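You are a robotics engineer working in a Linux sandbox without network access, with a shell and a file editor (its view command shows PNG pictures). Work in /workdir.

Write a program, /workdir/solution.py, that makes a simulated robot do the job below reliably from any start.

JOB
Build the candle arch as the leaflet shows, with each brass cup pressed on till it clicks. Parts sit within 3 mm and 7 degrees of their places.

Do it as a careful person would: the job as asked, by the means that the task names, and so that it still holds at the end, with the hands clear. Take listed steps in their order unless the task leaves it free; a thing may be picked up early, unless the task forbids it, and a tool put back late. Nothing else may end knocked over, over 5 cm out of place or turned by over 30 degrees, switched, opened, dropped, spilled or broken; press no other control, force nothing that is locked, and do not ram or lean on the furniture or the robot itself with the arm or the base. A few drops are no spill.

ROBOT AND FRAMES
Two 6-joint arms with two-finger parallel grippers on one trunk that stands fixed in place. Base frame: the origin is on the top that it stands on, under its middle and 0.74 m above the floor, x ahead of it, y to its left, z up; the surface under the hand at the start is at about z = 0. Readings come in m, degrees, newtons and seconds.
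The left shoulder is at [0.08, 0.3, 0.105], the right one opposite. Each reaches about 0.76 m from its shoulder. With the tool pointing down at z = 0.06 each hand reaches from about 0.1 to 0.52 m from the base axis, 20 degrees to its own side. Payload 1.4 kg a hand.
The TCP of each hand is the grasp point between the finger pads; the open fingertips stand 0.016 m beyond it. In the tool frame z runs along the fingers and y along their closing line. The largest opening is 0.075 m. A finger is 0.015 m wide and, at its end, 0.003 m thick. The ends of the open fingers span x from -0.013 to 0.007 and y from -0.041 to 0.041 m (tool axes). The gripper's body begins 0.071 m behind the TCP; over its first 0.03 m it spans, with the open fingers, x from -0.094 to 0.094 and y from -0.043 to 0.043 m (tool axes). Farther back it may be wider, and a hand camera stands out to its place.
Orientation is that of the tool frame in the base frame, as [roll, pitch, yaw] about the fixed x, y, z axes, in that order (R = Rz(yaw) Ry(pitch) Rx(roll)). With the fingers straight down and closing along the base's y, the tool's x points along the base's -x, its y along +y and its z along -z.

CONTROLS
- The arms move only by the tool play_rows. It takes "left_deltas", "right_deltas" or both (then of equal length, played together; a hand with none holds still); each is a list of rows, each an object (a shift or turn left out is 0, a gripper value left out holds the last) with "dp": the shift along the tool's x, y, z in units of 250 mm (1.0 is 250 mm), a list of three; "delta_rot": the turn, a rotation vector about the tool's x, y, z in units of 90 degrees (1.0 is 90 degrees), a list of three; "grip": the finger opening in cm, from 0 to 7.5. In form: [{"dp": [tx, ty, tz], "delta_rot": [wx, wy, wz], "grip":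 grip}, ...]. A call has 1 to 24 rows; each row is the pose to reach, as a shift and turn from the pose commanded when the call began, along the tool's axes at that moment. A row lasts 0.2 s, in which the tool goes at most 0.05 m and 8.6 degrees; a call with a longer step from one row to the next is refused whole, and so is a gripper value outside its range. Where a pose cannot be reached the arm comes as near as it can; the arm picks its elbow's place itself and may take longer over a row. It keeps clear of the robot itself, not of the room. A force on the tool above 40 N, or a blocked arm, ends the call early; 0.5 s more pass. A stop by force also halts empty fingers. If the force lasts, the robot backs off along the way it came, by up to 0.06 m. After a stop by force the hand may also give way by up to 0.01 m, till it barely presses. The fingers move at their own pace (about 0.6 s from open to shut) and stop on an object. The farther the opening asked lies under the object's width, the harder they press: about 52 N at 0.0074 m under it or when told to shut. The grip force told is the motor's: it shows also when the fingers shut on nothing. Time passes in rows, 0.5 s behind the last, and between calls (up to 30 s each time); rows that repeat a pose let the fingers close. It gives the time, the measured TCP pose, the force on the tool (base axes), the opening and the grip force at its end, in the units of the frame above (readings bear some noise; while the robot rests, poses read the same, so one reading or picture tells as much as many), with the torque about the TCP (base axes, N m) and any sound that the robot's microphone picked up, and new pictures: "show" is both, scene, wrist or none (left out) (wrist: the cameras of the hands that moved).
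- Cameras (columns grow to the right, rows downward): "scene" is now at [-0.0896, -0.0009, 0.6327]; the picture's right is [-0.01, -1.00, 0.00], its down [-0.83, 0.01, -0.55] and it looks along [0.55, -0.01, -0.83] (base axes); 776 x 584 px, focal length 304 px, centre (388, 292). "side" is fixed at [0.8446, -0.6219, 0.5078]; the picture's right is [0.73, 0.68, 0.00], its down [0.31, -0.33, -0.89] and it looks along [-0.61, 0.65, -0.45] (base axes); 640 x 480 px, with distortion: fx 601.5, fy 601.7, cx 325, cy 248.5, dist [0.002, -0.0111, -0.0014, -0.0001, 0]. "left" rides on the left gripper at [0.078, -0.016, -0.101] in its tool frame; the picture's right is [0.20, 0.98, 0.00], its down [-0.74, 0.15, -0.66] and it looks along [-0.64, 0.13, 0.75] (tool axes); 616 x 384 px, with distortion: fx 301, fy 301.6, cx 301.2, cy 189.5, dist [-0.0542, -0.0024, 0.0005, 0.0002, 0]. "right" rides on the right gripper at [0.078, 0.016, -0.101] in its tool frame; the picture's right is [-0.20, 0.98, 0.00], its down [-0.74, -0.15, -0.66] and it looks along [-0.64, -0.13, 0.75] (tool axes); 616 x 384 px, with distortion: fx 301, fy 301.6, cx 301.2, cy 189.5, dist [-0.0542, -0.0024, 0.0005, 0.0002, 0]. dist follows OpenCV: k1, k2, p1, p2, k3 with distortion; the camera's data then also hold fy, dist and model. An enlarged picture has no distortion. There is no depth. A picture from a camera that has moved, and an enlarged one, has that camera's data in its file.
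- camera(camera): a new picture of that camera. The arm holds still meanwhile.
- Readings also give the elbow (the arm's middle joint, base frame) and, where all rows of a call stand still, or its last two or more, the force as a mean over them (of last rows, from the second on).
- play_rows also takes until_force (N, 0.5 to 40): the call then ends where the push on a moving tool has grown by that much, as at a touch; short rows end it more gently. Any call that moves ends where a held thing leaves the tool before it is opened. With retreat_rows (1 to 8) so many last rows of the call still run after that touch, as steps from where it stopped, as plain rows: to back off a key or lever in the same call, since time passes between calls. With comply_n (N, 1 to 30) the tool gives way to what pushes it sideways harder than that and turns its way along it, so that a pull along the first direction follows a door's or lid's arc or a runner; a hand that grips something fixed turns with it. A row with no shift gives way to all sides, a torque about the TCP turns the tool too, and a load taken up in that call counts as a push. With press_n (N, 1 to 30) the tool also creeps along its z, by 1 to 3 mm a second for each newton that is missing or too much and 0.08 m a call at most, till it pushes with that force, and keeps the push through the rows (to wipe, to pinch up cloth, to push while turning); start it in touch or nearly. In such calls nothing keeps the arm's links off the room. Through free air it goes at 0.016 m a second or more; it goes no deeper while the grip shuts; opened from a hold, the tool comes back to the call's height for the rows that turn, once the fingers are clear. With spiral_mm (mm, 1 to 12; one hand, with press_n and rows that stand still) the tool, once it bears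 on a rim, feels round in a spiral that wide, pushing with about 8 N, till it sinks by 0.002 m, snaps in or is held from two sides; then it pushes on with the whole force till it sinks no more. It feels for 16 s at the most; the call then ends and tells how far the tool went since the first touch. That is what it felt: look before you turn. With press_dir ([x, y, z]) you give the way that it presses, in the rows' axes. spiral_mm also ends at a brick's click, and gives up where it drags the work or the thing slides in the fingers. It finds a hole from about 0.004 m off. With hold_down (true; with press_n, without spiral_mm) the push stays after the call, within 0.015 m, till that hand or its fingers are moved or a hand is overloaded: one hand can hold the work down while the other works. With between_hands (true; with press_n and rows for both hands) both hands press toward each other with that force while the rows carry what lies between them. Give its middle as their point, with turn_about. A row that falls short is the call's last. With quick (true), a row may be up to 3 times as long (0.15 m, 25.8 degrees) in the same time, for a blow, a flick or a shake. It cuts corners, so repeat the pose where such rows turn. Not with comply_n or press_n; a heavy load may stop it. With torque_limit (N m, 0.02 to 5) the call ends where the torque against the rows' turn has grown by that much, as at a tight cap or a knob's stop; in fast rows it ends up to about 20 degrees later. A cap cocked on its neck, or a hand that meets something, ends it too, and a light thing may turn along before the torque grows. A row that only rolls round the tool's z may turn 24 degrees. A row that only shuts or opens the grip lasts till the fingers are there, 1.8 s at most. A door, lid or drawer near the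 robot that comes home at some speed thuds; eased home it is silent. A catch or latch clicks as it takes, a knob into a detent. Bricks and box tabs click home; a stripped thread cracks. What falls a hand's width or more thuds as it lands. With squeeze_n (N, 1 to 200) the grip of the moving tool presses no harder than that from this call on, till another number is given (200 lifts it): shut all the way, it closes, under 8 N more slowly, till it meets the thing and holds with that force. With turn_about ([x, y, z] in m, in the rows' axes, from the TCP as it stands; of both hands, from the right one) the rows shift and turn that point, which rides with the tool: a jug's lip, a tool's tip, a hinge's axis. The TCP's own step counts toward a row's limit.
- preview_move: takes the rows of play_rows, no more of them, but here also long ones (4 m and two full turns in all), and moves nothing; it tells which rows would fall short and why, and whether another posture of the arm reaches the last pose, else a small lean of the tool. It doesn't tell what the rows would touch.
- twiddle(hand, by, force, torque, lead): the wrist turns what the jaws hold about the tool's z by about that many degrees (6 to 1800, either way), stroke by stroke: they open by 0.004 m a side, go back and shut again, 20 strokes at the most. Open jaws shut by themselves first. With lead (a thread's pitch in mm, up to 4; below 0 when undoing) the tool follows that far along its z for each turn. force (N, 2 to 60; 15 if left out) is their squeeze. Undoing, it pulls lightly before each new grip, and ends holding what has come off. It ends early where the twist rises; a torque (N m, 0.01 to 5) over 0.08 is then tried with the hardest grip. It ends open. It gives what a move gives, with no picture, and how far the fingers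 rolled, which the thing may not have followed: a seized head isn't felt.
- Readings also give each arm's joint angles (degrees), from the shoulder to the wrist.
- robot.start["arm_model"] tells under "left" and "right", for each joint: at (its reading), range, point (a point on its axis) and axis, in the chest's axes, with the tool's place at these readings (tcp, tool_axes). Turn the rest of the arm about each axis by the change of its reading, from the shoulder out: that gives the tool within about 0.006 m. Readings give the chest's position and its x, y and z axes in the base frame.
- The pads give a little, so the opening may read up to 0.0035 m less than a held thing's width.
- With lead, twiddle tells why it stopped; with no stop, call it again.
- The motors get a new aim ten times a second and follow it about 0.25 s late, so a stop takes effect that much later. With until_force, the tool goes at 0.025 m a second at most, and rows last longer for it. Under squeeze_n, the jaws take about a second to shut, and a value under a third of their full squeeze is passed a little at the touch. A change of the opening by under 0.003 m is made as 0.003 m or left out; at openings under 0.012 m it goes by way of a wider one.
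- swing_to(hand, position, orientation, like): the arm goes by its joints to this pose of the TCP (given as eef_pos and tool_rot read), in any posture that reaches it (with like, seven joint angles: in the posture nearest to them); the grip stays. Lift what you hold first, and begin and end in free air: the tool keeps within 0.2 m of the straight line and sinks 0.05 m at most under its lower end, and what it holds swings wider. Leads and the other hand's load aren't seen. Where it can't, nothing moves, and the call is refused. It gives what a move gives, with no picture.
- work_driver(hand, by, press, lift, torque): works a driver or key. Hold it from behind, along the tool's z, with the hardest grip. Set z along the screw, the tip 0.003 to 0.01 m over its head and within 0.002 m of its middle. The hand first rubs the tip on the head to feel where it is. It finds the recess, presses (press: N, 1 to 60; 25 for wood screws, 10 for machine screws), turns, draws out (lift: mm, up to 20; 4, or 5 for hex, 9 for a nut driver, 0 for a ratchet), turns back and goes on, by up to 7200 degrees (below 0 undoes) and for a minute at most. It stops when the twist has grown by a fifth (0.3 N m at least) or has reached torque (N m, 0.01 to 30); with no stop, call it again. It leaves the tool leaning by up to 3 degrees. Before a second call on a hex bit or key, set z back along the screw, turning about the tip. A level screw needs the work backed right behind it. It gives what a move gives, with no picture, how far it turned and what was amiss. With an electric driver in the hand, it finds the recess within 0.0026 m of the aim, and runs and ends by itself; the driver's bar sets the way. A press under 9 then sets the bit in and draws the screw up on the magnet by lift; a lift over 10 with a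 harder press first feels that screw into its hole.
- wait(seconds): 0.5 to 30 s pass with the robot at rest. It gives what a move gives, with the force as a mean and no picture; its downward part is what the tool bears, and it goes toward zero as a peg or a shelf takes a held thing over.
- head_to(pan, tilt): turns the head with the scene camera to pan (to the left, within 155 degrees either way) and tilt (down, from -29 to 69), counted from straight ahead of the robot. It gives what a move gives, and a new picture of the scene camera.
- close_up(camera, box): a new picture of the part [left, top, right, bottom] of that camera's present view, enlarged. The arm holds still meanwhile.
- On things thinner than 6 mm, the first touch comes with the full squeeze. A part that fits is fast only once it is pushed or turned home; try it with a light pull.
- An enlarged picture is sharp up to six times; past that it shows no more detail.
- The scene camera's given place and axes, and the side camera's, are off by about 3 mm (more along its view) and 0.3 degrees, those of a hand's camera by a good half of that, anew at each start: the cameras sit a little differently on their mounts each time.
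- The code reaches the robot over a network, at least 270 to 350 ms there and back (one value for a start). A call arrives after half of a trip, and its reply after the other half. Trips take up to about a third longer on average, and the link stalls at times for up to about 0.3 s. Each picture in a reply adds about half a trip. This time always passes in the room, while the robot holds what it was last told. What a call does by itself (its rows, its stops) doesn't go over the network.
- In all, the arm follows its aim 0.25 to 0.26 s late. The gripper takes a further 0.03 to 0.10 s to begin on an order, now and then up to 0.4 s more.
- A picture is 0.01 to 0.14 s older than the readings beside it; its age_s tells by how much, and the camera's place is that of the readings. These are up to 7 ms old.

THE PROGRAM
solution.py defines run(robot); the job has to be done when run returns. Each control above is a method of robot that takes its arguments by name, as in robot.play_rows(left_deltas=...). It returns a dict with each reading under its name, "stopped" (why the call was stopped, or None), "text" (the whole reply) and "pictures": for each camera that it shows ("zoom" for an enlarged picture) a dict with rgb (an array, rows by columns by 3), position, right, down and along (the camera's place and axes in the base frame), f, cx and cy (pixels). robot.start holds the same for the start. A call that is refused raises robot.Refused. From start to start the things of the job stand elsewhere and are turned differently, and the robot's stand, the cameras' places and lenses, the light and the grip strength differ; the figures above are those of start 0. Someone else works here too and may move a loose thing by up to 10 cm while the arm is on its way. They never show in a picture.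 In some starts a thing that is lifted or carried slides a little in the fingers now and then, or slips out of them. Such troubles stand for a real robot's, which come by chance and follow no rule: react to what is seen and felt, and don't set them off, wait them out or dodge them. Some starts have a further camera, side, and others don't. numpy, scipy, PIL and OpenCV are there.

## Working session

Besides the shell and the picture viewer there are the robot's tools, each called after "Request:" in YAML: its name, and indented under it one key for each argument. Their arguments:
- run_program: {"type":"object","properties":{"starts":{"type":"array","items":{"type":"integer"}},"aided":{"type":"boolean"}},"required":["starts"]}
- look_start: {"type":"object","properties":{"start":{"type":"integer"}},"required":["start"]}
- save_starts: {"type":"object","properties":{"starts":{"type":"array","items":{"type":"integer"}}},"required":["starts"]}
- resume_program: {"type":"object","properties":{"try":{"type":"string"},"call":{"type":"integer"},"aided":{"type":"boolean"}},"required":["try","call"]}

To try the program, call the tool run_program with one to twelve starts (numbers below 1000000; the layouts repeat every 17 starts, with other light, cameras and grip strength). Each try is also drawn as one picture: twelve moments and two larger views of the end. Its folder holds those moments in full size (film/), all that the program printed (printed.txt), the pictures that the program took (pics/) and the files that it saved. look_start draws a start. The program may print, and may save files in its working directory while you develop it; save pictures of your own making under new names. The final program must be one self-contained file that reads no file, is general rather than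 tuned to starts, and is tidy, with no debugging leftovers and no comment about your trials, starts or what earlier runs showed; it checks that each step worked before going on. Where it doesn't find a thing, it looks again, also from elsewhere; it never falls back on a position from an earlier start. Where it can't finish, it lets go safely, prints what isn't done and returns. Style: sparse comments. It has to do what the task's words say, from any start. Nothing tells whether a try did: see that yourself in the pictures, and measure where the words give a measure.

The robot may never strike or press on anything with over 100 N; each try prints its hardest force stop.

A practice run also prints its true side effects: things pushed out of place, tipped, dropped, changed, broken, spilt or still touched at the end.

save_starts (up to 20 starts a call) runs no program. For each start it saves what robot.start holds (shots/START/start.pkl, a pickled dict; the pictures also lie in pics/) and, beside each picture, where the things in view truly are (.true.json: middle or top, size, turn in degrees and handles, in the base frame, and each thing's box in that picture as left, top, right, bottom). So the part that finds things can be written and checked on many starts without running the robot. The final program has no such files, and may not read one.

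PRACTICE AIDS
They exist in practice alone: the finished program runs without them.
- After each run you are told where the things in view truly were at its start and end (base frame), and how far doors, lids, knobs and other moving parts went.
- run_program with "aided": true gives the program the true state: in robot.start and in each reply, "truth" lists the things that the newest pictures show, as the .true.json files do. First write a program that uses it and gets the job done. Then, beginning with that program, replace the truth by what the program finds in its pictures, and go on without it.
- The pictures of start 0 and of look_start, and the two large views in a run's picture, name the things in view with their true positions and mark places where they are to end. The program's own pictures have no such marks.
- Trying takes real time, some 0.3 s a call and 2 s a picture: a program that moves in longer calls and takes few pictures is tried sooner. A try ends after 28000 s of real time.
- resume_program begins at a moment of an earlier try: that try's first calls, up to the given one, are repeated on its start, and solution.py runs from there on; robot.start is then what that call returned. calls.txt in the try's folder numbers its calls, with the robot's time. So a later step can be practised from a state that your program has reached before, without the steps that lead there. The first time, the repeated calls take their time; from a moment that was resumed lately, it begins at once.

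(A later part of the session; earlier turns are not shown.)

```bash
cd /workdir; cat dev/src/80*.py
```

```text
# ---------------------------------------------------------------- the job

NUDGES = np.array([(0, 0), (0, 0), (2.5, 0), (-2.5, 0), (0, 2), (0, -2)])


class Seat:
    """Where a part belongs: `depth` mm deep in the foot, or in the part of the seat below."""

    def __init__(self, shape, place, depth, below):
        self.shape, self.place, self.depth, self.below = shape, place, depth, below
        self.part, self.clicked, self.presses = None, False, 0

    @property
    def owner(self):
        return self.below.part if isinstance(self.below, Seat) else self.below

    @property
    def pose(self):
        return self.owner.pose @ self.place

    @property
    def wants_press(self):
        return self.shape is CUP and not self.clicked and self.presses < 4

    def take(self, part):
        """Takes a part for its own, if that stands in it."""
        local = inverse(self.pose) @ part.pose
        askew = len(self.shape.spins) == 2 and abs(local[1, 0]) > .15
        if part.shape is self.shape and norm(point(local)[:2]) < 3 and abs(local[2, 3]) < 2.8 and lean(local) < 6 * DEG and not askew:
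            part.put(self.place, wobble(.3, .3, 1.2, 0), self.owner)
            part.sunk, self.part = self.depth * (self.shape is not CUP), part


def seats_on(foot):
    """The seats in the leaflet's order."""
    plates = [Seat(shape, shift(x, y, FOOT_TOP - 14), 14, foot) for shape, (x, y) in zip((STAR, HEART, HEART), SLOTS)]
    columns = [Seat(shape, shift(x, y, FOOT_TOP - 16), 16, foot) for shape, (x, y) in zip((SHORT, SHORT, MEDIUM, MEDIUM, TALL), HOLES)]
    cups = [Seat(CUP, shift(z=seat.shape.height - 7), 7, seat) for seat in columns]
    return plates + columns + cups + [Seat(CANDLE, shift(z=SAUCER_TOP), 16.5, seat) for seat in cups]


def viewpoints(arm, target, wishes, things):
    """Joint angles for looking at the target from above all parts, near each wish of (bearing, tilt, roll)."""
    bearing, tilt, roll, distance = grid(range(-100, 101, 10), range(-20, 46, 8), range(-40, 41, 10), range(200, 420, 25))
    x, y, _ = target - point(arm.home)
    sight = point(arm.eye) + distance[:, None] * (arm.eye[:3, :3] @ unit(np.array([0, -.3, 1])))
    tool = shift(*target) @ turn(Z, np.arctan2(y, x) + bearing * DEG) @ turn(Y, -tilt * DEG) @ turn(X, roll * DEG)
    tool = tool @ DOWN @ shift(*-sight.T)
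    q, balls = arm.angles(tool), arm.hand_balls(OPEN)
    free = np.flatnonzero((arm.margin(q) > 4) & (carry(tool, balls[:, :3])[..., 2].min(1) > 145))
    free = free[arm.room(q[free], balls, things) > 35] if len(free) else free
    costs = [(bearing - b) ** 2 / 400 + ((tilt - t) ** 2 + (roll - r) ** 2) / 144 + (distance - 230) ** 2 / 1600 for b, t, r in wishes]
    return [q[k] for k in dict.fromkeys(free[cost[free].argmin()] for cost in costs if len(free))]


class Job:
    def __init__(self, robot):
        self.robot = robot
        self.arms = [Arm(robot, 'left', 1), Arm(robot, 'right', -1)]
        self.world = World(self.arms)
        self.foot = self.world.fixtures[FOOT]
        self.seats = seats_on(self.foot)
        self.head, self.scene = wobble(3.5, 5, .35, .35), None
        self.calibrated, self.attempt = False, None

    def loose(self):
        seated = [seat.part for seat in self.seats]
        return [part for part in self.world.parts if part not in seated]

    def go(self, arm, q):
        for other in self.arms:
            if other is not arm:
                self.park(other)
        return travel(arm, q, self.world.obstacles())

    def approach(self, arm, tool, near):
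        """Takes the arm near a pose for its tool. If the step fails, that pose will be shunned."""
        self.attempt, q = (arm, tool), arm.angles(near)
        if arm.margin(q) < -1 or not self.go(arm, q):
            raise Trouble(f'the {arm.hand} arm finds no free way')

    def park(self, arm):
        """Takes an arm out of the way, but with a load not off the table."""
        q = overhead([80 * DEG * arm.side]) if arm.load else arm.parked
        if not self.scene:
            arm.play(arm.paced(legs(arm.goal, overhead(arm.goal), q, q)))
        elif abs(arm.read - q).max() > 12 * DEG:
            travel(arm, q, self.world.obstacles(), anyway=True)

    # ------------------------------------------------------------ looking

    def head_view(self, picture):
        cover = self.world.robot + [limb for arm in self.arms for limb in arm.body]
        return View(picture, np.eye(4), Unknown(0, 0, 3, .08 * DEG, .08 * DEG, 0), Body(camera_pose(picture), self.head), cover)

    def zoom(self, at, half):
        """The head camera's view around a place, enlarged."""
        half = half * self.scene.size / self.scene.size[0]
        middle = np.clip(self.scene.project([at])[0], half, self.scene.size - half)
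        box = np.r_[middle - half, middle + half].astype(int).tolist()
        return self.head_view(self.robot.close_up(camera='scene', box=box)['pictures']['zoom'])

    def scan(self):
        """Finds the fixtures with the head camera, if need be from other angles. Gives enlarged views of the table."""
        for arm in self.arms:
            self.park(arm)
        tiles = []
        for pan, tilt in (0, 57), (25, 52), (-25, 52), (0, 62):
            self.scene = self.head_view(self.robot.head_to(pan=pan, tilt=tilt)['pictures']['scene'])
            tiles += [self.zoom((270, y, 20), .38 * self.scene.f) for y in (400, 0, -400)]
            self.world.find_fixtures(self.scene, tiles)
            if not pan and not self.world.lost():
                return tiles
        if self.foot in self.world.lost():
            raise Trouble('the foot cannot be found')
        return tiles

    def hand_views(self, arm, target, wishes):
        arm.opening = OPEN
        return [arm.look() for q in viewpoints(arm, target, wishes, self.world.obstacles()) if self.go(arm, q)]

    def views_of(self, at, wishes):
        return self.hand_views(self.arms[int(at[1] < 0)], at, wishes)

    def survey(self):
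        """Finds all things and how each arm's readings are off."""
        world, views = self.world, self.scan()
        marks = [thing for thing in world.fixtures.values() if thing.shape.flat and thing not in world.lost()]
        unknowns, fingers = [self.head] + [thing.error for thing in marks], []
        Fit(views, marks + world.parts, unknowns, world.things).refine(2, 1)
        for arm in self.arms:
            tray = min(marks[1:] or marks, key=lambda thing: norm(thing.middle - point(arm.home)))
            side = arm.side
            seen = self.hand_views(arm, tray.middle, [(70 * side, 5, 0), (0, 0, 0), (-70 * side, 5, 0)])
            seen += self.hand_views(arm, self.foot.middle, [(-70 * side, 5, -20), (0, 30, 0), (20, 0, 25), (75 * side, 5, 0)])
            seen = calibrate(arm, seen, marks + world.parts, world.things)
            if len(seen) < 3:
                raise Trouble(f'the {arm.hand} camera does not show what is expected')
            views += seen
            unknowns += [unknown for view in seen for unknown in view.unknowns]
            fingers += [finger for view in seen for finger in view.cover[:2]]
        fit = Fit(views, marks + world.parts + fingers, unknowns, world.things).refine(3, 2, 1.2, .8)
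        print('stock', np.round([fit.share(part) for part in world.parts], 2))  #dbg
        world.parts = [part for part in world.parts if not fit.denies(part) and part.parent in marks]
        self.calibrated = True
        self.search(views, sure=True)

    def review(self):
        """Checks that all things are where they are thought to be, and finds those that are not."""
        world, views = self.world, self.scan()

        def denied(part):
            fit = Fit(closest(views, part.middle), [part], [part.error], world.things).refine(2.5, 1.5)
            print('review', part.shape.name, part.middle.round(), [(round(fit.share(part, view), 2), len(fit.hits(part, view))) for view in fit.views])  #dbg
            return fit.denies(part)
        for part in list(world.parts):
            if not part.parent:
                part.expect(wobble(1.5, 0, 0, 2))
            if part.parent in world.lost():
                world.forget(part)
            elif denied(part):
                views += self.placed(self.views_of(part.middle, [(0, 0, 0)]))
                if denied(part):
                    world.forget(part)
        for seat in self.seats:
            if seat.part not in world.parts or seat.owner is None:
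                world.forget(seat.part)
                seat.part = None
        self.search(views, sure=False)

    def placed(self, views):
        """Corrects the poses of hand views by the fixtures in them."""
        marks = [thing for thing in self.world.fixtures.values() if thing.shape.flat]
        for view in views:
            Fit([view], marks, [view.parent.error], self.world.things).refine(4, 2, 1)
        return views

    def search(self, views, sure):
        """Finds the missing parts, looking closer at doubtful ones, and all over the table if need be."""
        world, sweep = self.world, [np.array([x, y, 15.]) for y in (-480, -240, 0, 240, 480) for x in (150, 420)]
        known, looked, views = list(world.parts), [], views + [self.scene]
        for _ in range(5):
            doubtful = self.find(views)
            doubtful += [part.middle for part in self.loose() if part not in known and not sure or world.surplus(part)]
            targets = [at for k, at in enumerate(doubtful) if all(norm(at - other) > 30 for other in looked + doubtful[:k])]
            wishes = [(-45, 0, 0), (45, 0, 0)]
            if not targets and world.missing():
                targets, sweep, wishes = sweep, [], [(0, 0, 0)]
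            print('search: missing', [shape.name for shape in world.missing()], 'looks at', np.round(targets).tolist())  #dbg
            if not targets:
                return
            for at in sorted(targets, key=lambda at: at[1]):
                views += self.placed(self.views_of(at, wishes))
            looked += targets if len(wishes) > 1 else []
            for part in self.loose():
                if world.surplus(part) or part not in known and any(norm(part.middle - at) < 30 for at in targets):
                    world.forget(part)
        self.find(views)

    def find(self, views):
        """Adds the missing parts that the views show, to their seats if they stand in them. Gives the doubtful places."""
        def empty():
            return [seat for seat in self.seats if seat.owner and not seat.part]
        seats = empty()
        doubtful = self.world.find_parts(views, seats)
        for seat in seats:
            for part in self.loose():
                seat.take(part)
        return doubtful if empty() == seats else self.find(views)

    def align(self, arm, at, part=None, errors=()):
        """Fits a part and what stands around a place to a view from the hand and one from the head.

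        The part is sought with the first of the errors; with the second only if that fits clearly better.
        """
        world, views = self.world, [arm.look(), self.zoom(at, 72)]
        things = [thing for thing in world.things if thing is not part and thing.shape.colour != 'other'
                  and norm(thing.middle - at) < 100 + thing.shape.size]
        for thing in things:
            if not thing.parent:
                thing.expect(wobble(1.5, 0, 0, .4))
        unknowns = [arm.posture.error, views[1].error] + [unknown for thing in things for unknown in thing.unknowns]
        Fit(views, things, unknowns, world.things + [part] * bool(part)).refine(4, 2.5)
        if part:
            body, (near, far) = arm.hold if part is arm.load else part, errors
            body.expect(near)
            fit = Fit(views, [part], [near], world.things).refine(4, 2.5, 1.5, 1)
            close, in_both = fit.share(), all(len(fit.hits(view=view)) > 15 for view in views)
            body.error = far
            wide = Fit(views, [part], [far], world.things).search(5, 2.5).refine(3, 2, 1.5, 1).share()
            print('  near', round(close, 2), (near.value / (1, 1, 1, DEG, DEG, DEG)).round(1), 'far', round(wide, 2), (far.value / (1, 1, 1, DEG, DEG, DEG)).round(1))  #dbg
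            if wide < close + (.05 if in_both else .2):
                body.error = near
            things, unknowns = things + [part], unknowns + [body.error]
        fit = Fit(views, things, unknowns, world.things).refine(1.5, 1, .7)
        if hasattr(self.robot, 'snap'): self.robot.snap(self, arm, fit, part)  #dbg
        if part and part.shape in COLUMNS:
            other = Thing(part.shape, part.local @ REVERSED[part.shape], parent=part.parent, sunk=max(0, part.sunk - 9))
            pegs = Fit(views, [other], [], [thing for thing in world.things if thing is not part]).refine(1).share(colour='beech')
            if pegs > max(.45, fit.share(part, colour='beech') + .15):
                part.put(other.base, parent=part.parent)
                raise Trouble('a column is the other way round')
        return fit

    def check_hold(self, arm, at):
        """Sees how the held part sits in the fingers, also after it has slid."""
        spin = .8 * DEG * (len(arm.load.shape.spins) == 2)
        return self.align(arm, at, arm.load, (Unknown(2, .6, 2.5, .8 * DEG, 3 * DEG, spin), Unknown(3.5, .6, 7, .8 * DEG, 10 * DEG, spin)))

    # ------------------------------------------------------------ handling

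    def seize(self, arm, part, tool, width, back):
        """Shuts the fingers on a part. Gives the tool's pose for that, as the last look has it."""
        name, grasp, arm.width, arm.back = part.shape.name, inverse(part.pose) @ tool, width, back
        spares = np.linspace(SPARE / 2, SPARE, 4)
        q = arm.angles(tool @ shift(z=[[0], [-back / 2]]))
        room = arm.room(np.repeat(q, 4, 1), arm.hand_balls(width + spares), self.world.obstacles(part)).min(0)
        arm.opening = width + spares[(np.minimum(room, spares / 2) + spares / 100).argmax()]
        self.approach(arm, tool, tool @ shift(z=-back))
        before = part.middle  #dbg
        if part in self.loose():
            spin = len(part.shape.spins) == 2 or lean(part.pose) > .15
            fit = self.align(arm, part.middle, part, (wobble(1.5, .5, 1, 3 * spin), wobble(6, 1, 3, 12 * spin)))
        else:
            fit = self.align(arm, part.middle)
        print('seize', name, part.middle.round(1), 'moved', (part.middle - before).round(1), 'share', [round(fit.share(part, view), 2) for view in fit.views], 'q', (arm.read / DEG).round(), 'open', arm.opening - width)  #dbg
        if fit.denies(part):
            self.world.forget(part)
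            raise Trouble(f'the {name} is not where it was')
        tool = part.pose @ grasp
        arm.settle(tool @ shift(z=-back), 1.5)
        if arm.glide(tool @ shift(z=-6), 5, until_force=16) and norm(offset(arm.tool, tool)[:3]) > 11:
            raise Trouble(f'the fingers met something on the way to the {name}')
        arm.settle(tool, 1.2)
        reached = arm.tool
        arm.grip(0)
        print('  gap', round(arm.gap, 1), 'miss', point(inverse(reached) @ tool).round(1), 'force', arm.force)  #dbg
        if abs(arm.gap + 1.6 - width) > 2.5:
            self.world.forget(part)
            raise Trouble(f'the fingers missed the {name}')
        return point(inverse(reached) @ tool)

    def pick(self, arm, part, grasps, g, tool):
        x, _, z = self.seize(arm, part, tool, grasps.width[g], grasps.back[g])
        self.world.forget(part)
        pinch = Body(shift(x, 0, z) @ inverse(grasps.tool[g]) @ grasps.pinch[g], parent=arm.posture)
        arm.hold = Body(np.eye(4), parent=pinch)
        arm.load = Thing(part.shape, inverse(grasps.pinch[g]), parent=arm.hold)
        arm.rise(LIFT)

    def let_go(self, arm):
        """Opens the fingers and draws them back."""
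        arm.load = None
        arm.grip(arm.width + 4)
        arm.grip(arm.width + SPARE)
        arm.rebase()
        away = arm.tool @ shift(z=-arm.back)
        if arm.margin(arm.angles(away)) > -1:
            arm.glide(away)
        else:
            arm.rise(LIFT)

    def leave(self, arm, pose, sunk=0):
        """Lets go of the held part, and sees how it has come to rest near that pose."""
        part = Thing(arm.load.shape, pose, sunk=sunk)
        self.world.parts.append(part)
        self.let_go(arm)
        spin = len(part.shape.spins) == 2 or lean(pose) > .15
        fit = self.align(arm, part.middle, part, (wobble(1, 1.5, 2, 2 * spin), wobble(3, 4, 6, 8 * spin)))
        print('  left', [round(fit.share(part, view), 2) for view in fit.views], round(fit.share(part, colour='beech'), 2), (part.error.value / (1, 1, 1, DEG, DEG, DEG)).round(1), 'foot', self.foot.error.value[:2].round(1))  #dbg
        if fit.denies(part):
            self.world.forget(part)
            raise Trouble(f'the {part.shape.name} did not stay where it was put')
        if part.shape in COLUMNS and sunk:
            def support(shape):
                column = Thing(shape, part.pose, sunk=sunk)
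                others = [thing for thing in self.world.things if thing is not part]
                return (Fit(fit.views, [column], [], others).refine(1).hits() - .3).sum() + 8 * (shape is part.shape)
            print('  lengths', [round(support(shape)) for shape in COLUMNS])  #dbg
            part.shape = max(COLUMNS, key=support)
        return part

    def insert(self, arm, seat, spin):
        name = seat.shape.name

        def over(height, ahead=0, aside=0):
            sight = turn(Z, heading(inverse(seat.pose) @ arm.tool @ arm.eye, Z))
            return seat.pose @ shift(*point(sight, ahead, aside, height)) @ spin @ inverse(arm.in_hand)

        def height():
            return point(inverse(seat.pose) @ arm.tool @ arm.in_hand)[2]

        def aim():
            fit = self.check_hold(arm, point(seat.pose, z=seat.depth + 20))
            print('aim', name, 'share', [[round(fit.share(t, view), 2) for view in fit.views] for t in (arm.load, seat.owner, self.foot)], 'hold', (arm.hold.error.value / (1, 1, 1, DEG, DEG, DEG)).round(1), 'foot', self.foot.error.value[:2].round(1), 'at', point(inverse(seat.pose) @ arm.tool @ arm.in_hand).round(1), 'q', (arm.read / DEG).round())  #dbg
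            for thing in (seat.owner, arm.load):
                if fit.denies(thing):
                    raise Trouble(f'the {thing.shape.name} is not where it was')
            q = arm.angles(np.array([over(0), over(seat.depth)]))
            if arm.margin(q).min() < -.5 or arm.room(q, arm.hand_balls(arm.width), self.world.obstacles()).min() < -3:
                raise Trouble(f'the {name} sits badly in the fingers')

        def lower(goal, force, pace=1.5):
            stopped = arm.glide(raised(arm.frames(arm.goal)[-1], goal - height()), pace, until_force=force)
            print('  lowered', goal, force, stopped, point(inverse(seat.pose) @ arm.tool @ arm.in_hand).round(1), arm.force)  #dbg
            return stopped

        def goes_in(attempt):
            arm.rebase()
            if seat.shape is CUP:
                for _ in range(3):
                    if height() < 3.5 or lower(1, 3.5 + .7 * attempt, 1):
                        break
                return height() < 5.2
            for force in (5, 9):
                if height() > seat.depth - 4:
                    lower(seat.depth - 7, force)
            for force in (7, 10):
                if seat.depth - 4 > height() > 1.5:
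                    lower(-4, force, 2.5)
            return height() < 6
        self.approach(arm, over(0), over(LIFT))
        aim()
        for attempt, nudge in enumerate(NUDGES * (.6 if seat.shape is CUP else 1)):
            arm.settle(over(seat.depth + 9), 1.2)
            aim()
            arm.settle(over(seat.depth + 3, *nudge), .7)
            print('  above', point(inverse(seat.pose) @ arm.tool @ arm.in_hand).round(1), arm.force)  #dbg
            if goes_in(attempt):
                break
            arm.rise(seat.depth + 9 - height())
        else:
            raise Trouble(f'the {name} does not go in')
        seat.clicked, seat.presses, arm.clicked = False, 0, False
        part = self.leave(arm, seat.pose @ spin, seat.depth * (seat.shape is not CUP))
        seat.take(part)
        if not seat.part:
            self.world.forget(part)
            raise Trouble(f'the {name} does not sit right')
        seat.clicked = arm.clicked

    def fasten(self, seat):
        """Grips a cup on its peg, with the fingertips just over its saucer, and presses until it clicks."""
        grasps = Grasps(self.world, self.arms, CUP)
        costs, tools = grasps.table(seat.part.pose, seat.part)
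        costs[:, grasps.pinch[:, 2, 3] < SAUCER_TOP] = np.inf
        a, g = np.unravel_index(costs.argmin(), costs.shape)
        if not np.isfinite(costs[a, g]):
            raise Trouble('a cup is out of reach')
        arm, tips = self.arms[a], carry(grasps.tool[g], FINGER_ENDS)[:, 2].min()
        arm.clicked = False
        try:
            self.seize(arm, seat.part, raised(tools[a, g], SAUCER_TOP + 3.2 - tips), grasps.width[g], grasps.back[g])
            start = arm.tool
            for force in range(12, 61, 6):
                if arm.clicked or abs(arm.force[2]) > 33 + 4 * seat.presses or norm(offset(start, arm.tool)[:2]) > 6:
                    break
                arm.press(force, point(seat.pose))
                print('  press', force, offset(start, arm.tool)[:3].round(1), arm.force)  #dbg
            arm.press(0, point(seat.pose))
            self.let_go(arm)
        finally:
            seat.clicked, seat.presses = arm.clicked, seat.presses + 1
        if seat.wants_press:
            raise Trouble('a cup did not click')

    def put_down(self, arm, pose):
        tool = pose @ inverse(arm.in_hand)
        height = next((height for height in (100, 70) if arm.margin(arm.angles(raised(tool, height))) > 1), LIFT)
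        self.approach(arm, tool, raised(tool, height))
        seen = not self.check_hold(arm, point(raised(pose, height), z=20)).denies(arm.load)
        tool = pose @ inverse(arm.in_hand)
        if arm.margin(arm.angles(tool)) < -1:
            raise Trouble(f'the {arm.load.shape.name} sits badly in the fingers')
        if not arm.glide(raised(tool, 10 if seen else LIFT), 5, until_force=14):
            arm.glide(raised(tool, -6), 1.5, until_force=4)
        print('put down', (offset(pose, arm.tool @ arm.in_hand) / (1, 1, 1, DEG, DEG, DEG)).round(1), point(pose).round(), round(lean(pose) / DEG), arm.force)  #dbg
        return self.leave(arm, pose)

    def move(self, parts, seat=None):
        """Brings the handiest of the parts into the seat, or else to a free spot."""
        grasps = Grasps(self.world, self.arms, parts[0].shape)
        goal = seat and seat.pose
        planner = Planner(grasps, goal)
        for _ in range(4):
            costs, tools = zip(*(grasps.table(part.pose, part) for part in parts))
            k, a, g, direct, pose = planner.best(np.array(costs))
            self.pick(self.arms[a], parts[k], grasps, g, tools[k][a, g])
            if direct:
                return self.insert(self.arms[a], seat, inverse(goal) @ pose)
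            parts = [self.put_down(self.arms[a], pose)]
            if not seat:
                return
        raise Trouble(f'the {seat.shape.name} cannot be gripped as its seat needs')

    def free_hands(self):
        """Lifts the hands clear, and puts down what they still hold."""
        reading = self.robot.wait(seconds=1.5)
        for arm in self.arms:
            arm.reading = reading
            arm.rebase()
            if arm.load and arm.gap < arm.width - 6:
                arm.load = None
            if not arm.load and not arm.opening:
                arm.grip(arm.gap + SPARE)
            if self.scene and arm.tool[2, 3] < 220 and abs(arm.read[0]) < 120 * DEG:
                arm.rise(LIFT)
        for a, arm in enumerate(self.arms):
            if arm.load:
                self.scan()
                grasps = Grasps(self.world, self.arms, arm.load.shape)
                grasps.only(inverse(arm.in_hand), arm.width, arm.back)
                first = np.where(np.arange(2) == a, 0, np.inf)[None, :, None]
                self.put_down(arm, Planner(grasps, None).best(first)[-1])

    def assemble(self):
        for seat in self.seats:
            if not seat.part:
                for part in self.loose():
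                    if (abs(point(inverse(self.foot.pose), *part.middle)[:2]) < FOOT.solids[0][1][:2]).all():
                        self.move([part], seat if part.shape is seat.shape and not seat.part else None)
            if not seat.part:
                parts = [part for part in self.loose() if part.shape is seat.shape]
                if not parts:
                    raise Trouble(f'a {seat.shape.name} cannot be found')
                self.move(parts, seat)
            if seat.wants_press:
                self.fasten(seat)

    def left_to_do(self):
        return [f'{"pressing" if seat.part else "placing"} a {seat.shape.name}' for seat in self.seats
                if not seat.part or seat.shape is CUP and not seat.clicked]

    def build(self):
        """Works on, with a fresh look after each trouble, until the arch is seen complete or nothing gets any further."""
        least, setbacks = len(self.seats), 0
        while setbacks < 8:
            try:
                self.free_hands()
                self.review() if self.calibrated else self.survey()
                if all(seat.part and not seat.wants_press for seat in self.seats):
                    return
                self.assemble()
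            except Trouble as trouble:
                print(f'Trying again, since {trouble}.')
                if self.attempt:
                    self.attempt[0].failures.append(self.attempt[1])
            left, self.attempt = len(self.left_to_do()), None
            least, setbacks = min(least, left), 0 if left < least else setbacks + 1

    def finish(self):
        """Leaves both hands empty and out of the way."""
        with suppress(Trouble):
            self.free_hands()
        for arm in self.arms:
            if arm.load:
                with suppress(Trouble):
                    arm.rebase()
                    arm.glide(raised(arm.tool, -carry(arm.tool @ arm.in_hand, arm.load.shape.points)[:, 2].min()), 5, until_force=6)
            with suppress(Trouble):
                if arm.load:
                    self.let_go(arm)
                self.park(arm)


def run(robot):
    job = Job(robot)
    job.build()
    job.finish()
    print('Not done: ' + ', '.join(job.left_to_do()) if job.left_to_do() else 'The candle arch is built.')
```

```bash
cd /workdir; cp dev/final_v1.py solution.py
cat dev/src/50_arm.py; cat dev/wrapper.py; cat dev/calls.py
```

```text
# ---------------------------------------------------------------- arms

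OPEN = 75
GAIN = np.array([1, 1, 1, 1, .985, 1])
STIFFNESS = np.array([330, 300, 350, 28, 15, 15]) * 1000
SLACK = np.array([.03, .08, .06, .15, .16, .16]) * DEG
FINGER_BALLS = np.array([(x, thick / 2, z, thick / 2) for z, thick, back, count in (
    (14.5, 3, -7, 3), (7, 3.6, -12, 3), (-1, 4.6, -19, 3), (-10, 6.5, -27, 3), (-21, 10, -37, 3), (-33, 15, -49, 3), (-50, 22, -65, 3))
    for x in np.linspace(7 - thick / 2, back + thick / 2, count)])
FINGER_ENDS = (7, 0, 15.5), (-5, 0, 15.5)
PALM_BALLS = np.array([(x, y, -83, 18) for x in (-80, -56, -32, -8) for y in (-29, 0, 29)] + [(-44, 0, -125, 34)])
LIMB_BALLS = ((1, [(0, 0, 264, 50)]), (2, [(60, 0, 60, 42), (150, 0, 60, 38), (245, 0, 60, 44)]), (4, [(0, 0, 0, 40), (0, 0, 52, 38)]))


def filled(frames, hand):
    """The balls on an arm's tool and those in its limbs."""
    return np.concatenate([carry_balls(frames[j], np.array(balls, float)) for j, balls in ((-1, hand), *LIMB_BALLS)], -2)


def camera_pose(picture):
    return frame(np.c_[picture['right'], picture['down'], picture['along']], np.array(picture['position']) * 1000)


class Posture(Body):
    """The tool of an arm at one reading."""

    def __init__(self, arm):
        super().__init__(None, Unknown(*np.array([.1, .12, .12, .25, .2, .15]) * DEG), arm.stand)
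        self.read, self.zero, self.known_for = arm.read, arm.zero, None

    @property
    def local(self):
        q = self.read * GAIN + self.zero.value + self.error.value
        if not np.array_equal(q, self.known_for):
            self.known_for, self.base = q, chain(q)[-1]
        return self.base

    @property
    def unknowns(self):
        return [self.zero] + super().unknowns


class Arm:
    """One arm. Its angles q are as read; its poses are corrected by what the pictures have told."""

    def __init__(self, robot, hand, side):
        self.robot, self.hand, self.side, self.reading = robot, hand, side, robot.start
        self.home = shift(60, 300 * side)
        self.stand = Body(nudged(self.home, (0, 0, 0, 0, -DEG, 0)), Unknown(12, 2.5, 2, .25 * DEG, .5 * DEG, .05 * DEG))
        self.zero = Unknown(*np.array([.4, .7, .4, 2.8, 1.5, 3.2]) * DEG)
        self.mount = wobble(1.8, 1.8, .15, .15)
        self.eye = inverse(self.home @ chain(self.read)[-1]) @ camera_pose(robot.start['pictures'][hand])
        self.head = point(camera_pose(robot.start['pictures']['scene']))
        self.goal, self.slack, self.push = self.read, np.zeros(6), np.zeros(6)
        self.posture, self.opening = Posture(self), OPEN
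        self.load = self.hold = self.width = self.back = None
        self.clicked, self.failures = False, []
        self.parked = np.array([135 * side, 15, -30, 80, 0, 0]) * DEG
        self.neighbour = Thing(UPPER_ARM, shift(60, -300 * side) @ chain(self.parked * (-1, 1, 1, 1, 1, 1))[1])

    @property
    def read(self):
        axes = Rotation.from_euler('xyz', self.reading[f'{self.hand}_tool_rot'], degrees=True).as_matrix()
        return solve(inverse(self.home) @ frame(axes, np.array(self.reading[f'{self.hand}_eef_pos']) * 1000))

    @property
    def gap(self):
        return self.reading[f'{self.hand}_finger_gap'] * 1000

    @property
    def force(self):
        return np.array(self.reading[f'{self.hand}_wrist_force'])

    @property
    def tool(self):
        return self.frames(self.read)[-1]

    @property
    def in_hand(self):
        return inverse(self.posture.pose) @ self.load.pose

    @property
    def fingers(self):
        return [Thing(finger, shift(y=side * self.gap / 2), parent=self.posture) for side, finger in FINGERS.items()]

    @property
    def body(self):
        frames = self.frames(self.read)
        limbs = (UPPER_ARM, 1), (FOREARM, 2), (WRIST, 4), (PALM, 6), (CAMERAS[self.side], 6)
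        return [Thing(shape, frames[j]) for shape, j in limbs] + [Thing(f.shape, frames[6] @ f.base) for f in self.fingers]

    def frames(self, q):
        stand = self.stand.pose
        return [stand @ f for f in chain(q * GAIN + self.zero.value + self.posture.error.value)]

    def angles(self, tool):
        return (solve(inverse(self.stand.pose) @ tool) - self.zero.value - self.posture.error.value) / GAIN

    def margin(self, q):
        """Degrees to the nearest joint limit, or to where the wrist comes over the shoulder."""
        spare = np.minimum(q + np.minimum(self.zero.value, 0) - LIMITS[0], LIMITS[1] - q - np.maximum(self.zero.value, 0))
        return np.nan_to_num(np.minimum(spare.min(-1) / DEG, (outreach(q) - 60) / 5), nan=-90)

    def hand_balls(self, opening):
        """Balls that fill the hand, in the tool frame, for one or more openings."""
        fingers = FINGER_BALLS + np.multiply.outer(opening, [[0, .5, 0, 0]])
        camera = [(x, -x / 5 * self.side, -110, radius) for x, radius in ((85, 21), (52, 10), (25, 10))]
        rest = np.broadcast_to(np.vstack([PALM_BALLS, camera]), fingers.shape[:-2] + (len(PALM_BALLS) + 3, 4))
        return np.concatenate([fingers, fingers * (1, -1, 1, 1), rest], -2)

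    def screens(self, q):
        """From 0 to 1: how far the arm hides its fingers from the head camera."""
        frames = self.frames(q)
        balls, at = filled(frames, PALM_BALLS), point(frames[-1])[..., None, :]
        return ramp((norm(np.cross(balls[..., :3] - at, unit(self.head - at))) - balls[..., 3]).min(-1), 25, 0)

    def room(self, q, balls, things):
        """How clear the arm and the balls on its tool are of the things, the table and its own upper arm."""
        frames = self.frames(q)
        hand, whole = carry_balls(frames[-1], balls), filled(frames, balls)
        x, y, z = np.moveaxis(carry(inverse(frames[1]), hand[..., :3]), -1, 0)
        own = np.sqrt(x ** 2 + y ** 2 + (z - np.clip(z, 0, 264)) ** 2) - 45 - hand[..., 3]
        return np.minimum.reduce([clearance(whole, things + [self.neighbour]), own.min(-1), 2 * (whole[..., 2] - whole[..., 3]).min(-1)])

    def rows(self, goals, last_push):
        """Rows to the goals, each a little beyond, to overcome the joints' friction."""
        back, rows = inverse(chain(self.goal + self.slack + self.push)[-1]), []
        for goal, push in zip(goals, np.linspace(self.push, last_push, len(goals) + 1)[1:]):
            self.slack = np.clip(self.slack + 10 * (goal - self.goal), -SLACK, SLACK)
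            self.goal, self.push = goal, push
            step = offset(np.eye(4), back @ chain(goal + self.slack + push)[-1])
            rows.append({'dp': (step[:3] / 250).tolist(), 'delta_rot': (step[3:] / (90 * DEG)).tolist(), 'grip': self.opening / 10})
        return rows

    def play(self, goals, push=np.zeros(6), until_force=None):
        """Moves through the goals. Tells whether a touch that was asked for ended the move."""
        options = {'until_force': until_force} if until_force else {}
        for k in range(0, len(goals), 24):
            try:
                self.reading = self.robot.play_rows(**{f'{self.hand}_deltas': self.rows(goals[k:k + 24], push)}, **options)
            except self.robot.Refused as why:
                self.rebase()
                raise Trouble(f'a move was refused: {why}')
            stopped = self.reading['stopped']
            self.clicked |= any(sound in self.reading.get('heard', '') for sound in ('snap', 'click'))
            if self.reading.get('heard') or stopped and 'as was asked' not in stopped: print('  !!', self.reading.get('heard'), stopped)  #dbg
            if stopped:
                self.rebase()
            if self.load and self.gap < self.width - 6:
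                raise Trouble(f'the {self.load.shape.name} left the fingers')
            if stopped and not until_force:
                raise Trouble(f'the {self.hand} arm was stopped: {stopped}')
            if stopped:
                return True
        return False

    def rebase(self):
        """Takes the reading for the commanded pose, as holds in free air and after a stop."""
        self.goal, self.push = self.read, np.zeros(6)

    def paced(self, fine, pace=42):
        """Picks goals from a fine path, at most `pace` mm apart."""
        poses = chain(fine)[-1]
        step = offset(poses[:-1], poses[1:])
        spent = np.r_[0, np.cumsum(np.maximum(norm(step[:, :3]) / pace, norm(step[:, 3:]) / (7 * DEG)) + 1e-9)]
        marks = np.linspace(0, spent[-1], int(np.ceil(spent[-1])) + 1)[1:]
        return np.column_stack([np.interp(marks, spent, angle) for angle in fine.T])

    def glide(self, tool, pace=12, until_force=None):
        """Moves the tool in a straight line."""
        start = self.frames(self.goal)[-1]
        fine = self.angles(np.array([nudged(start, share * offset(start, tool)) for share in np.linspace(0, 1, 12)]))
        if self.margin(fine[-1]) < -1 or np.isnan(fine).any():
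            raise Trouble('a pose is out of reach')
        return self.play(self.paced(fine, pace), until_force=until_force)

    def settle(self, tool, within=.8):
        """Brings the tool to a pose in free air, correcting what the soft joints leave over."""
        for share in (1, 1, .7, .6, .6):
            self.rebase()
            self.glide(nudged(self.tool, share * offset(self.tool, tool)))
            miss = offset(self.tool, tool)
            if norm(miss[:2]) < within and abs(miss[2]) < 1.5 * within:
                return
        if norm(miss[:3]) > 5:
            raise Trouble(f'the {self.hand} hand does not get to its place')

    def rise(self, height):
        """Lifts the tool, as far as the joints allow."""
        self.rebase()
        tools = raised(self.tool, np.arange(5, height + 1, 5.))
        tools = tools[np.logical_and.accumulate(self.margin(self.angles(tools)) > -.5)]
        if len(tools):
            self.glide(tools[-1])

    def grip(self, opening):
        self.opening = min(opening, OPEN)
        try:
            self.play([self.goal] * 2)
        except Trouble:
            # A stop by force halts the fingers too.
            self.play([self.goal] * 2)

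    def press(self, force, at):
        """Presses down at a point, by leading each joint as far as it will give."""
        push = jacobian(self.frames(self.goal), at)[2] * -force / STIFFNESS
        self.play([self.goal] * (2 + int(abs(push - self.push).max() / DEG)), push)

    def look(self):
        picture = self.robot.camera(camera=self.hand)['pictures'][self.hand]
        if not np.array_equal(self.posture.read, self.read):
            self.posture = Posture(self)
        if self.load:
            self.hold.parent.parent = self.posture
        return View(picture, self.eye, self.mount, self.posture, self.fingers + [Thing(PALM, np.eye(4), parent=self.posture)])
import sys,traceback
sys.path.insert(0,'/workdir/dev')
import arch,rec2
def run(robot):
    dev=rec2.start(robot)
    try: arch.run(dev)
    except Exception:
        t=traceback.format_exc();open('crash.txt','w').write(t);print('CRASH',dev.n,*[l for l in t.splitlines() if '^^' not in l][-3:],sep='\n')
from tools import *
def show(run,a,b):
    L=load('/workdir/runs/'+run,raw=True);prev={}
    for i in range(a,b+1):
        n,k,r,t=L[i]
        if not isinstance(r,dict): print(i,n,r);continue
        if n!='play_rows': print(i,n,k);continue
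        h='left' if 'left_deltas' in k else 'right';side=1 if h=='left' else -1;rows=k[h+'_deltas']
        pose=frame(Rotation.from_euler('xyz',r[h+'_tool_rot'],degrees=True).as_matrix(),np.array(r[h+'_eef_pos'])*1000)
        print(i,h,len(rows),'d',(pose[:3,:3]@np.array(rows[-1]['dp'])*250).round(1),'tcp',point(pose).round(1),'q',(solve(inverse(shift(60,300*side))@pose)/DEG).round(1),'F',r[h+'_wrist_force'],'gap',r[h+'_finger_gap'],k.get('until_force',''),(r['stopped'] or '')[:60],r.get('heard',''),[l for l in r['text'].splitlines() if 'short' in l or 'reach' in l][:1])
if __name__=='__main__': show(sys.argv[1],int(sys.argv[2]),int(sys.argv[3]))
```

```bash
cd /workdir; ls runs | tail -12; ls runs/036_start237 | head -30; cd dev; python3 calls.py 036_start237 240 258
```

```text
035_start207
035_start209
035_start218
035_start219
035_start226
035_start236
036_start221
036_start222
036_start227
036_start231
036_start237
036_start247
calls.txt
dbg.txt
film
film.png
fit_c102.jpg
fit_c111.jpg
fit_c114.jpg
fit_c122.jpg
fit_c125.jpg
fit_c133.jpg
fit_c136.jpg
fit_c144.jpg
fit_c147.jpg
fit_c156.jpg
fit_c161.jpg
fit_c172.jpg
fit_c183.jpg
fit_c187.jpg
fit_c196.jpg
fit_c199.jpg
fit_c208.jpg
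fit_c211.jpg
fit_c219.jpg
fit_c224.jpg
fit_c232.jpg
fit_c235.jpg
fit_c243.jpg
fit_c246.jpg
fit_c257.jpg
fit_c260.jpg
240 left 4 d [-0.6 -0.3 40.5] tcp [337.6 440.3 115.2] q [26.9  4.  11.9 58.9  1.1 -4.9] F [-1.8, -1.2, -1.6] gap 0.0207    []
241 left 16 d [-149.6 -293.2   13.5] tcp [351.2 112.4 126.3] q [-32.3  13.3  -1.5  66.5   7.5 -34.1] F [0.8, -0.2, 0.5] gap 0.0207    []
242 camera {'camera': 'left'}
243 close_up {'camera': 'scene', 'box': [271, 214, 415, 323]}
244 left 2 d [ -0.6  -1.5 -20.8] tcp [352.5 111.5 105.4] q [-32.   13.9   2.4  62.1   6.7 -33.7] F [-0.2, 0.2, 0.3] gap 0.0206    []
245 camera {'camera': 'left'}
246 close_up {'camera': 'scene', 'box': [271, 214, 415, 323]}
247 left 1 d [-0.1  0.6 -4.2] tcp [351.2 112.  102.2] q [-32.1  13.8   3.3  61.6   6.8 -34. ] F [-0.2, -0.2, 0.4] gap 0.0206    []
248 left 1 d [ 0.9 -0.1 -2.8] tcp [351.7 111.9  97.3] q [-32.1  13.9   4.2  60.5   7.  -34.1] F [0.4, -0.7, -0.6] gap 0.0206    []
249 left 1 d [-0.6  0.2  3.5] tcp [352.4 111.1 100.6] q [-32.   13.9   3.5  61.    6.7 -34.2] F [-0.2, -0.9, -2.2] gap 0.0206    []
250 left 1 d [-0.4  1.2 -0.8] tcp [352.5 111.5 100.3] q [-32.   13.9   3.6  60.9   6.8 -33.9] F [-0.3, 0.1, -0.2] gap 0.0206    []
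251 left 7 d [  1.   -0.9 -10.8] tcp [352.2 111.7  90.3] q [-32.1  13.9   5.9  58.5   7.  -34. ] F [0.3, -0.5, 0.2] gap 0.0206 5   []
252 left 6 d [ -0.1  -0.2 -13. ] tcp [351.8 111.9  81.5] q [-32.1  14.1   7.7  56.6   6.9 -34. ] F [-0.9, 1.0, -0.7] gap 0.0206 7 stopped in row 6 (left hand): the force on the tool changed   []
253 left 2 d [0. 0. 0.] tcp [353.4 111.7  81.8] q [-32.   14.3   7.3  56.6   7.  -34. ] F [-1.1, -0.1, 0.0] gap 0.0257    []
254 left 2 d [0. 0. 0.] tcp [353.3 111.6  81.9] q [-32.   14.3   7.3  56.7   7.  -34. ] F [-0.5, -0.1, 0.4] gap 0.0337   thud, thud []
255 left 6 d [-16.6   1.3  65.4] tcp [337.2 111.7 144.6] q [-33.4  11.2  -3.1  70.5   7.  -35. ] F [0.2, 0.3, -0.6] gap 0.0337    []
256 camera {'camera': 'left'}
257 close_up {'camera': 'scene', 'box': [270, 210, 414, 319]}
258 left 12 d [-113.6 -317.8   36. ] tcp [ 124.1 -142.3   69.9] q [-70.3  38.5 -20.1  71.9 -16.2 -94.6] F [-0.9, 2.3, -1.0] gap 0.0376    []
```

```bash
cd /workdir/dev; export OMP_NUM_THREADS=1 OPENBLAS_NUM_THREADS=1; cat tools.py | head -60; cat rec2.py | head -80; ls -d ../runs/*/log.pkl | wc -l; ls -d ../runs/*/log.pkl | sed 's/.*runs\///;s/_.*//' | uniq -c
```

```text
import sys,glob,time;sys.path.insert(0,'/workdir/dev')
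import numpy as np,cv2,json
import arch as A
from arch import *
from rec import load
from mv import montage
np.set_printoptions(precision=2,suppress=True,linewidth=190)
K6=np.array([1,1,1,DEG,DEG,DEG])
NAMES={'candle arch foot':FOOT,'short column':SHORT,'medium column':MEDIUM,'tall column':TALL,'wooden heart':HEART,'wooden star':STAR,'arch candle':CANDLE,'brass candle cup':CUP}
def truths(L):
    T={}
    for n,k,r,t in L:
        if isinstance(r,dict):
            for x in r.get('truth',[]): T[x['name'],tuple(x['centre'])]=x
    return list(T.values())
def overlay(view,things,scale=1):
    d=Drawing(view,things);im=view.rgb[...,::-1].copy()
    if scale!=1: im=cv2.resize(im,None,fx=scale,fy=scale,interpolation=cv2.INTER_CUBIC)
    key={};lab=np.array([key.setdefault((id(p[1]),p[2]),len(key)) for p in d.pieces]+[-1])
    idx=np.full(im.shape[:2],-1,np.int16)
    for k,p in enumerate(d.pieces): cv2.fillConvexPoly(idx,(((p[4]+.5)*scale-.5)*16).astype(np.int32),k,shift=4)
    lab=lab[idx];e=(lab!=np.roll(lab,-1,0))|(lab!=np.roll(lab,-1,1));im[e]=(255,255,0);return im
import copyreg
SHAPES={s.name:s for s in [FOOT,WOOD_TRAY,CANDLE_TRAY,LEAFLET,BASKET,POLE,PLINTH,UPPER_ARM,PALM,FOREARM,WRIST,*KIT]}
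SHAPES.update({f'camera{k}':v for k,v in CAMERAS.items()});SHAPES['camera']=CAMERAS[1].__class__('camera','robot',[block(62,0,72,72,-84,-124)])
SHAPES.update({f'finger{k}':v for k,v in FINGERS.items()})
def get_shape(n): return SHAPES[n]
copyreg.pickle(Shape,lambda s:(get_shape,([k for k,v in SHAPES.items() if v is s][0],)))
def crops(views,things,at,size=45,px=200,plain=False):
    out=[]
    for v in views:
        u=v.project([at])[0];r=size*v.f/norm(point(v.pose)-at);k=px/(2*r)
        M=np.array([[k,0,px/2-k*u[0]],[0,k,px/2-k*u[1]]])
        im=cv2.warpAffine(v.rgb[...,::-1],M,(px,px),flags=cv2.INTER_CUBIC)
        if not plain:
            d=Drawing(v,things);key={};lab=np.array([key.setdefault((id(p[1]),p[2]),len(key)) for p in d.pieces]+[-1]);idx=np.full((px,px),-1,np.int16)
            for j,p in enumerate(d.pieces): cv2.fillConvexPoly(idx,((p[4]*k+M[:,2])*16).clip(-1e6,1e6).astype(np.int32),j,shift=4)
            lab=lab[idx];im[(lab!=np.roll(lab,-1,0))|(lab!=np.roll(lab,-1,1))]=(255,255,0)
        out.append(im)
    return out
# dev robot: records calls, dumps the job's state before each align, draws overlays, compares with the truth
import pickle,os,cv2,numpy as np,builtins
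from rec import Rec
import tools as T,arch as A
from arch import *
A.View.__getstate__=lambda s:{k:v for k,v in s.__dict__.items() if k not in('rgb','light','maps')}
class Dev(Rec):
    k=0;truth=[]
    def __reduce__(s): return (int,())
    def __getattr__(s,n):
        if n.startswith('__'): raise AttributeError
        f=Rec.__getattr__(s,n)
        def call(**kw):
            r=f(**kw)
            if r.get('truth'): s.truth=(r['truth']+s.truth)[:len(r['truth'])+(len(s.last) if n=='close_up' and s.was=='camera' else 0)];s.last=r['truth']
            s.was=n
            return r
        return call
    def dump(s,tag,*x):
        os.makedirs('st',exist_ok=True)
        for a in x[0].arms: a.reading={k:v for k,v in a.reading.items() if k!='pictures'}
        pickle.dump(x,open(f'st/{s.n:04d}_{tag}.pkl','wb'))
    def snap(s,job,arm,fit,part):
        a,b=T.overlay(fit.views[0],fit.scene,1.5),T.overlay(fit.views[1],fit.scene,1)
        cv2.imwrite(f'fit_c{s.n}.jpg',np.hstack([a,b[:576]]),[cv2.IMWRITE_JPEG_QUALITY,88])
        A.print(f'    [fit c{s.n}]',compare(job,arm,part,s.truth))
def compare(job,arm,part,truth):
    F=[t for t in truth if 'foot' in t['name']]
    if part is None or not F: return ''
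    H=44 if part.shape is CANDLE else part.shape.height/2;c=point(part.pose,z=H)+np.array(F[0]['centre'])*1000-point(job.foot.pose,z=14)
    C=[t for t in truth if T.NAMES[t['name']] is part.shape and norm(np.array(t['centre'])*1000-c)<25]
    if not C: return ''
    t=min(C,key=lambda t:norm(np.array(t['centre'])*1000-c))
    return f"true-est {((np.array(t['centre'])*1000-c)@turn(Z,heading(arm.tool,Y)-np.pi/2)[:3,:3]).round(1)} tilt {t['tilt']} est {round(lean(part.pose)/DEG)}"
def start(robot):
    np.set_printoptions(suppress=True,linewidth=200,legacy='1.25')
    dev=Dev(robot);f=open('dbg.txt','w',buffering=1)
    def log(*a):
        builtins.print(f'c{dev.n}',*a,file=f)
        if str(a[0]).startswith(('Trying','Not done','The candle')): builtins.print(f'c{dev.n}',*a)
    A.print=log
    for name in('align','review','survey'):
        def wrap(g,name=name):
            def h(s,*a):
                dev.dump(name,s,*a);return g(s,*a)
            return h
        setattr(A.Job,name,wrap(getattr(A.Job,name)))
    return dev
78
      2 008
      1 009
     12 010
      1 011
      1 012
     12 013
      2 019
      2 020
     12 021
      6 022
      1 023
      1 024
      6 030
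      1 031
      6 032
      6 035
      6 036
```

```bash
cd /workdir/runs; grep -n "aim tall" -A12 036_start237/dbg.txt | head -60; for r in 036_*; do echo $r; grep -c . $r/calls.txt; grep -i "Trying again" $r/dbg.txt; done
```

```text
281:c243 aim tall column share [[0.82, 0.5], [0.87, 0.96], [0.87, 0.96]] hold [-0.4  0.3  0.7  0.3 -0.5  0. ] foot [-0.  -0.2] at [-1.6 -0.1 45.4] q [-32.  13.  -2.  67.   7. -34.]
282-c246   near 0.79 [-0.1 -0.1 -0.  -0.  -0.2  0. ] far 0.78 [ 0.2 -0.  -0.2 -0.  -0.1  0. ]
283-c246     [fit c246] true-est [ 0.6  0.3 -0.1] tilt 1 est 0
284:c246 aim tall column share [[0.78, 0.65], [0.83, 0.96], [0.83, 0.96]] hold [ 0.2 -0.  -0.2 -0.1 -0.1  0. ] foot [0.3 0.4] at [ 0.5  0.3 24.1] q [-32.  14.   2.  62.   7. -34.]
285-c250   above [ 0.5  0.5 19. ] [-0.3  0.1 -0.2]
286-c251   lowered 9 5 False [0.2 0.5 9. ] [ 0.3 -0.5  0.2]
287-c252   lowered -4 7 True [-0.   0.   0.2] [-0.9  1.  -0.7]
288-c254   !! thud, thud None
289-c257   near 0.8 [-0.5  1.8 -0.4  0.1 -0.6  0. ] far 0.79 [-0.5  1.9 -0.5  0.1 -0.6  0. ]
290-c257     [fit c257] true-est [ 1.  -0.3  0.4] tilt 0 est 1
291-c257   left [0.76, 0.78] 0.63 [-0.2  1.3 -0.4  0.1 -0.7  0. ] foot [-0.8  1.1]
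292-c257   lengths [35, 51, 83]
293-c257 plan cup left 17 cost 4.7 direct
294-c260   near 0.56 [-0.6  0.   0.9 -0.2 -0.1  0. ] far 0.58 [-0.8 -0.   1.5 -0.8  0.3  0. ]
295-c260     [fit c260] 
296-c260 seize cup [ 112.3 -144.6   14.7] moved [-0.1  0.2  0.2] share [0.51, 0.6] q [-70.  38. -20.  72. -16. -95.] open 12.0
036_start221
568
036_start222
559
036_start227
665
036_start231
645
c292 Trying again, since the cup is not where it was.
036_start237
628
c268 Trying again, since the short column is not where it was.
c352 Trying again, since a short column cannot be found.
c391 Trying again, since a short column cannot be found.
c430 Trying again, since a short column cannot be found.
c469 Trying again, since a short column cannot be found.
c508 Trying again, since a short column cannot be found.
c547 Trying again, since a short column cannot be found.
c586 Trying again, since a short column cannot be found.
c625 Trying again, since a short column cannot be found.
036_start247
576
```

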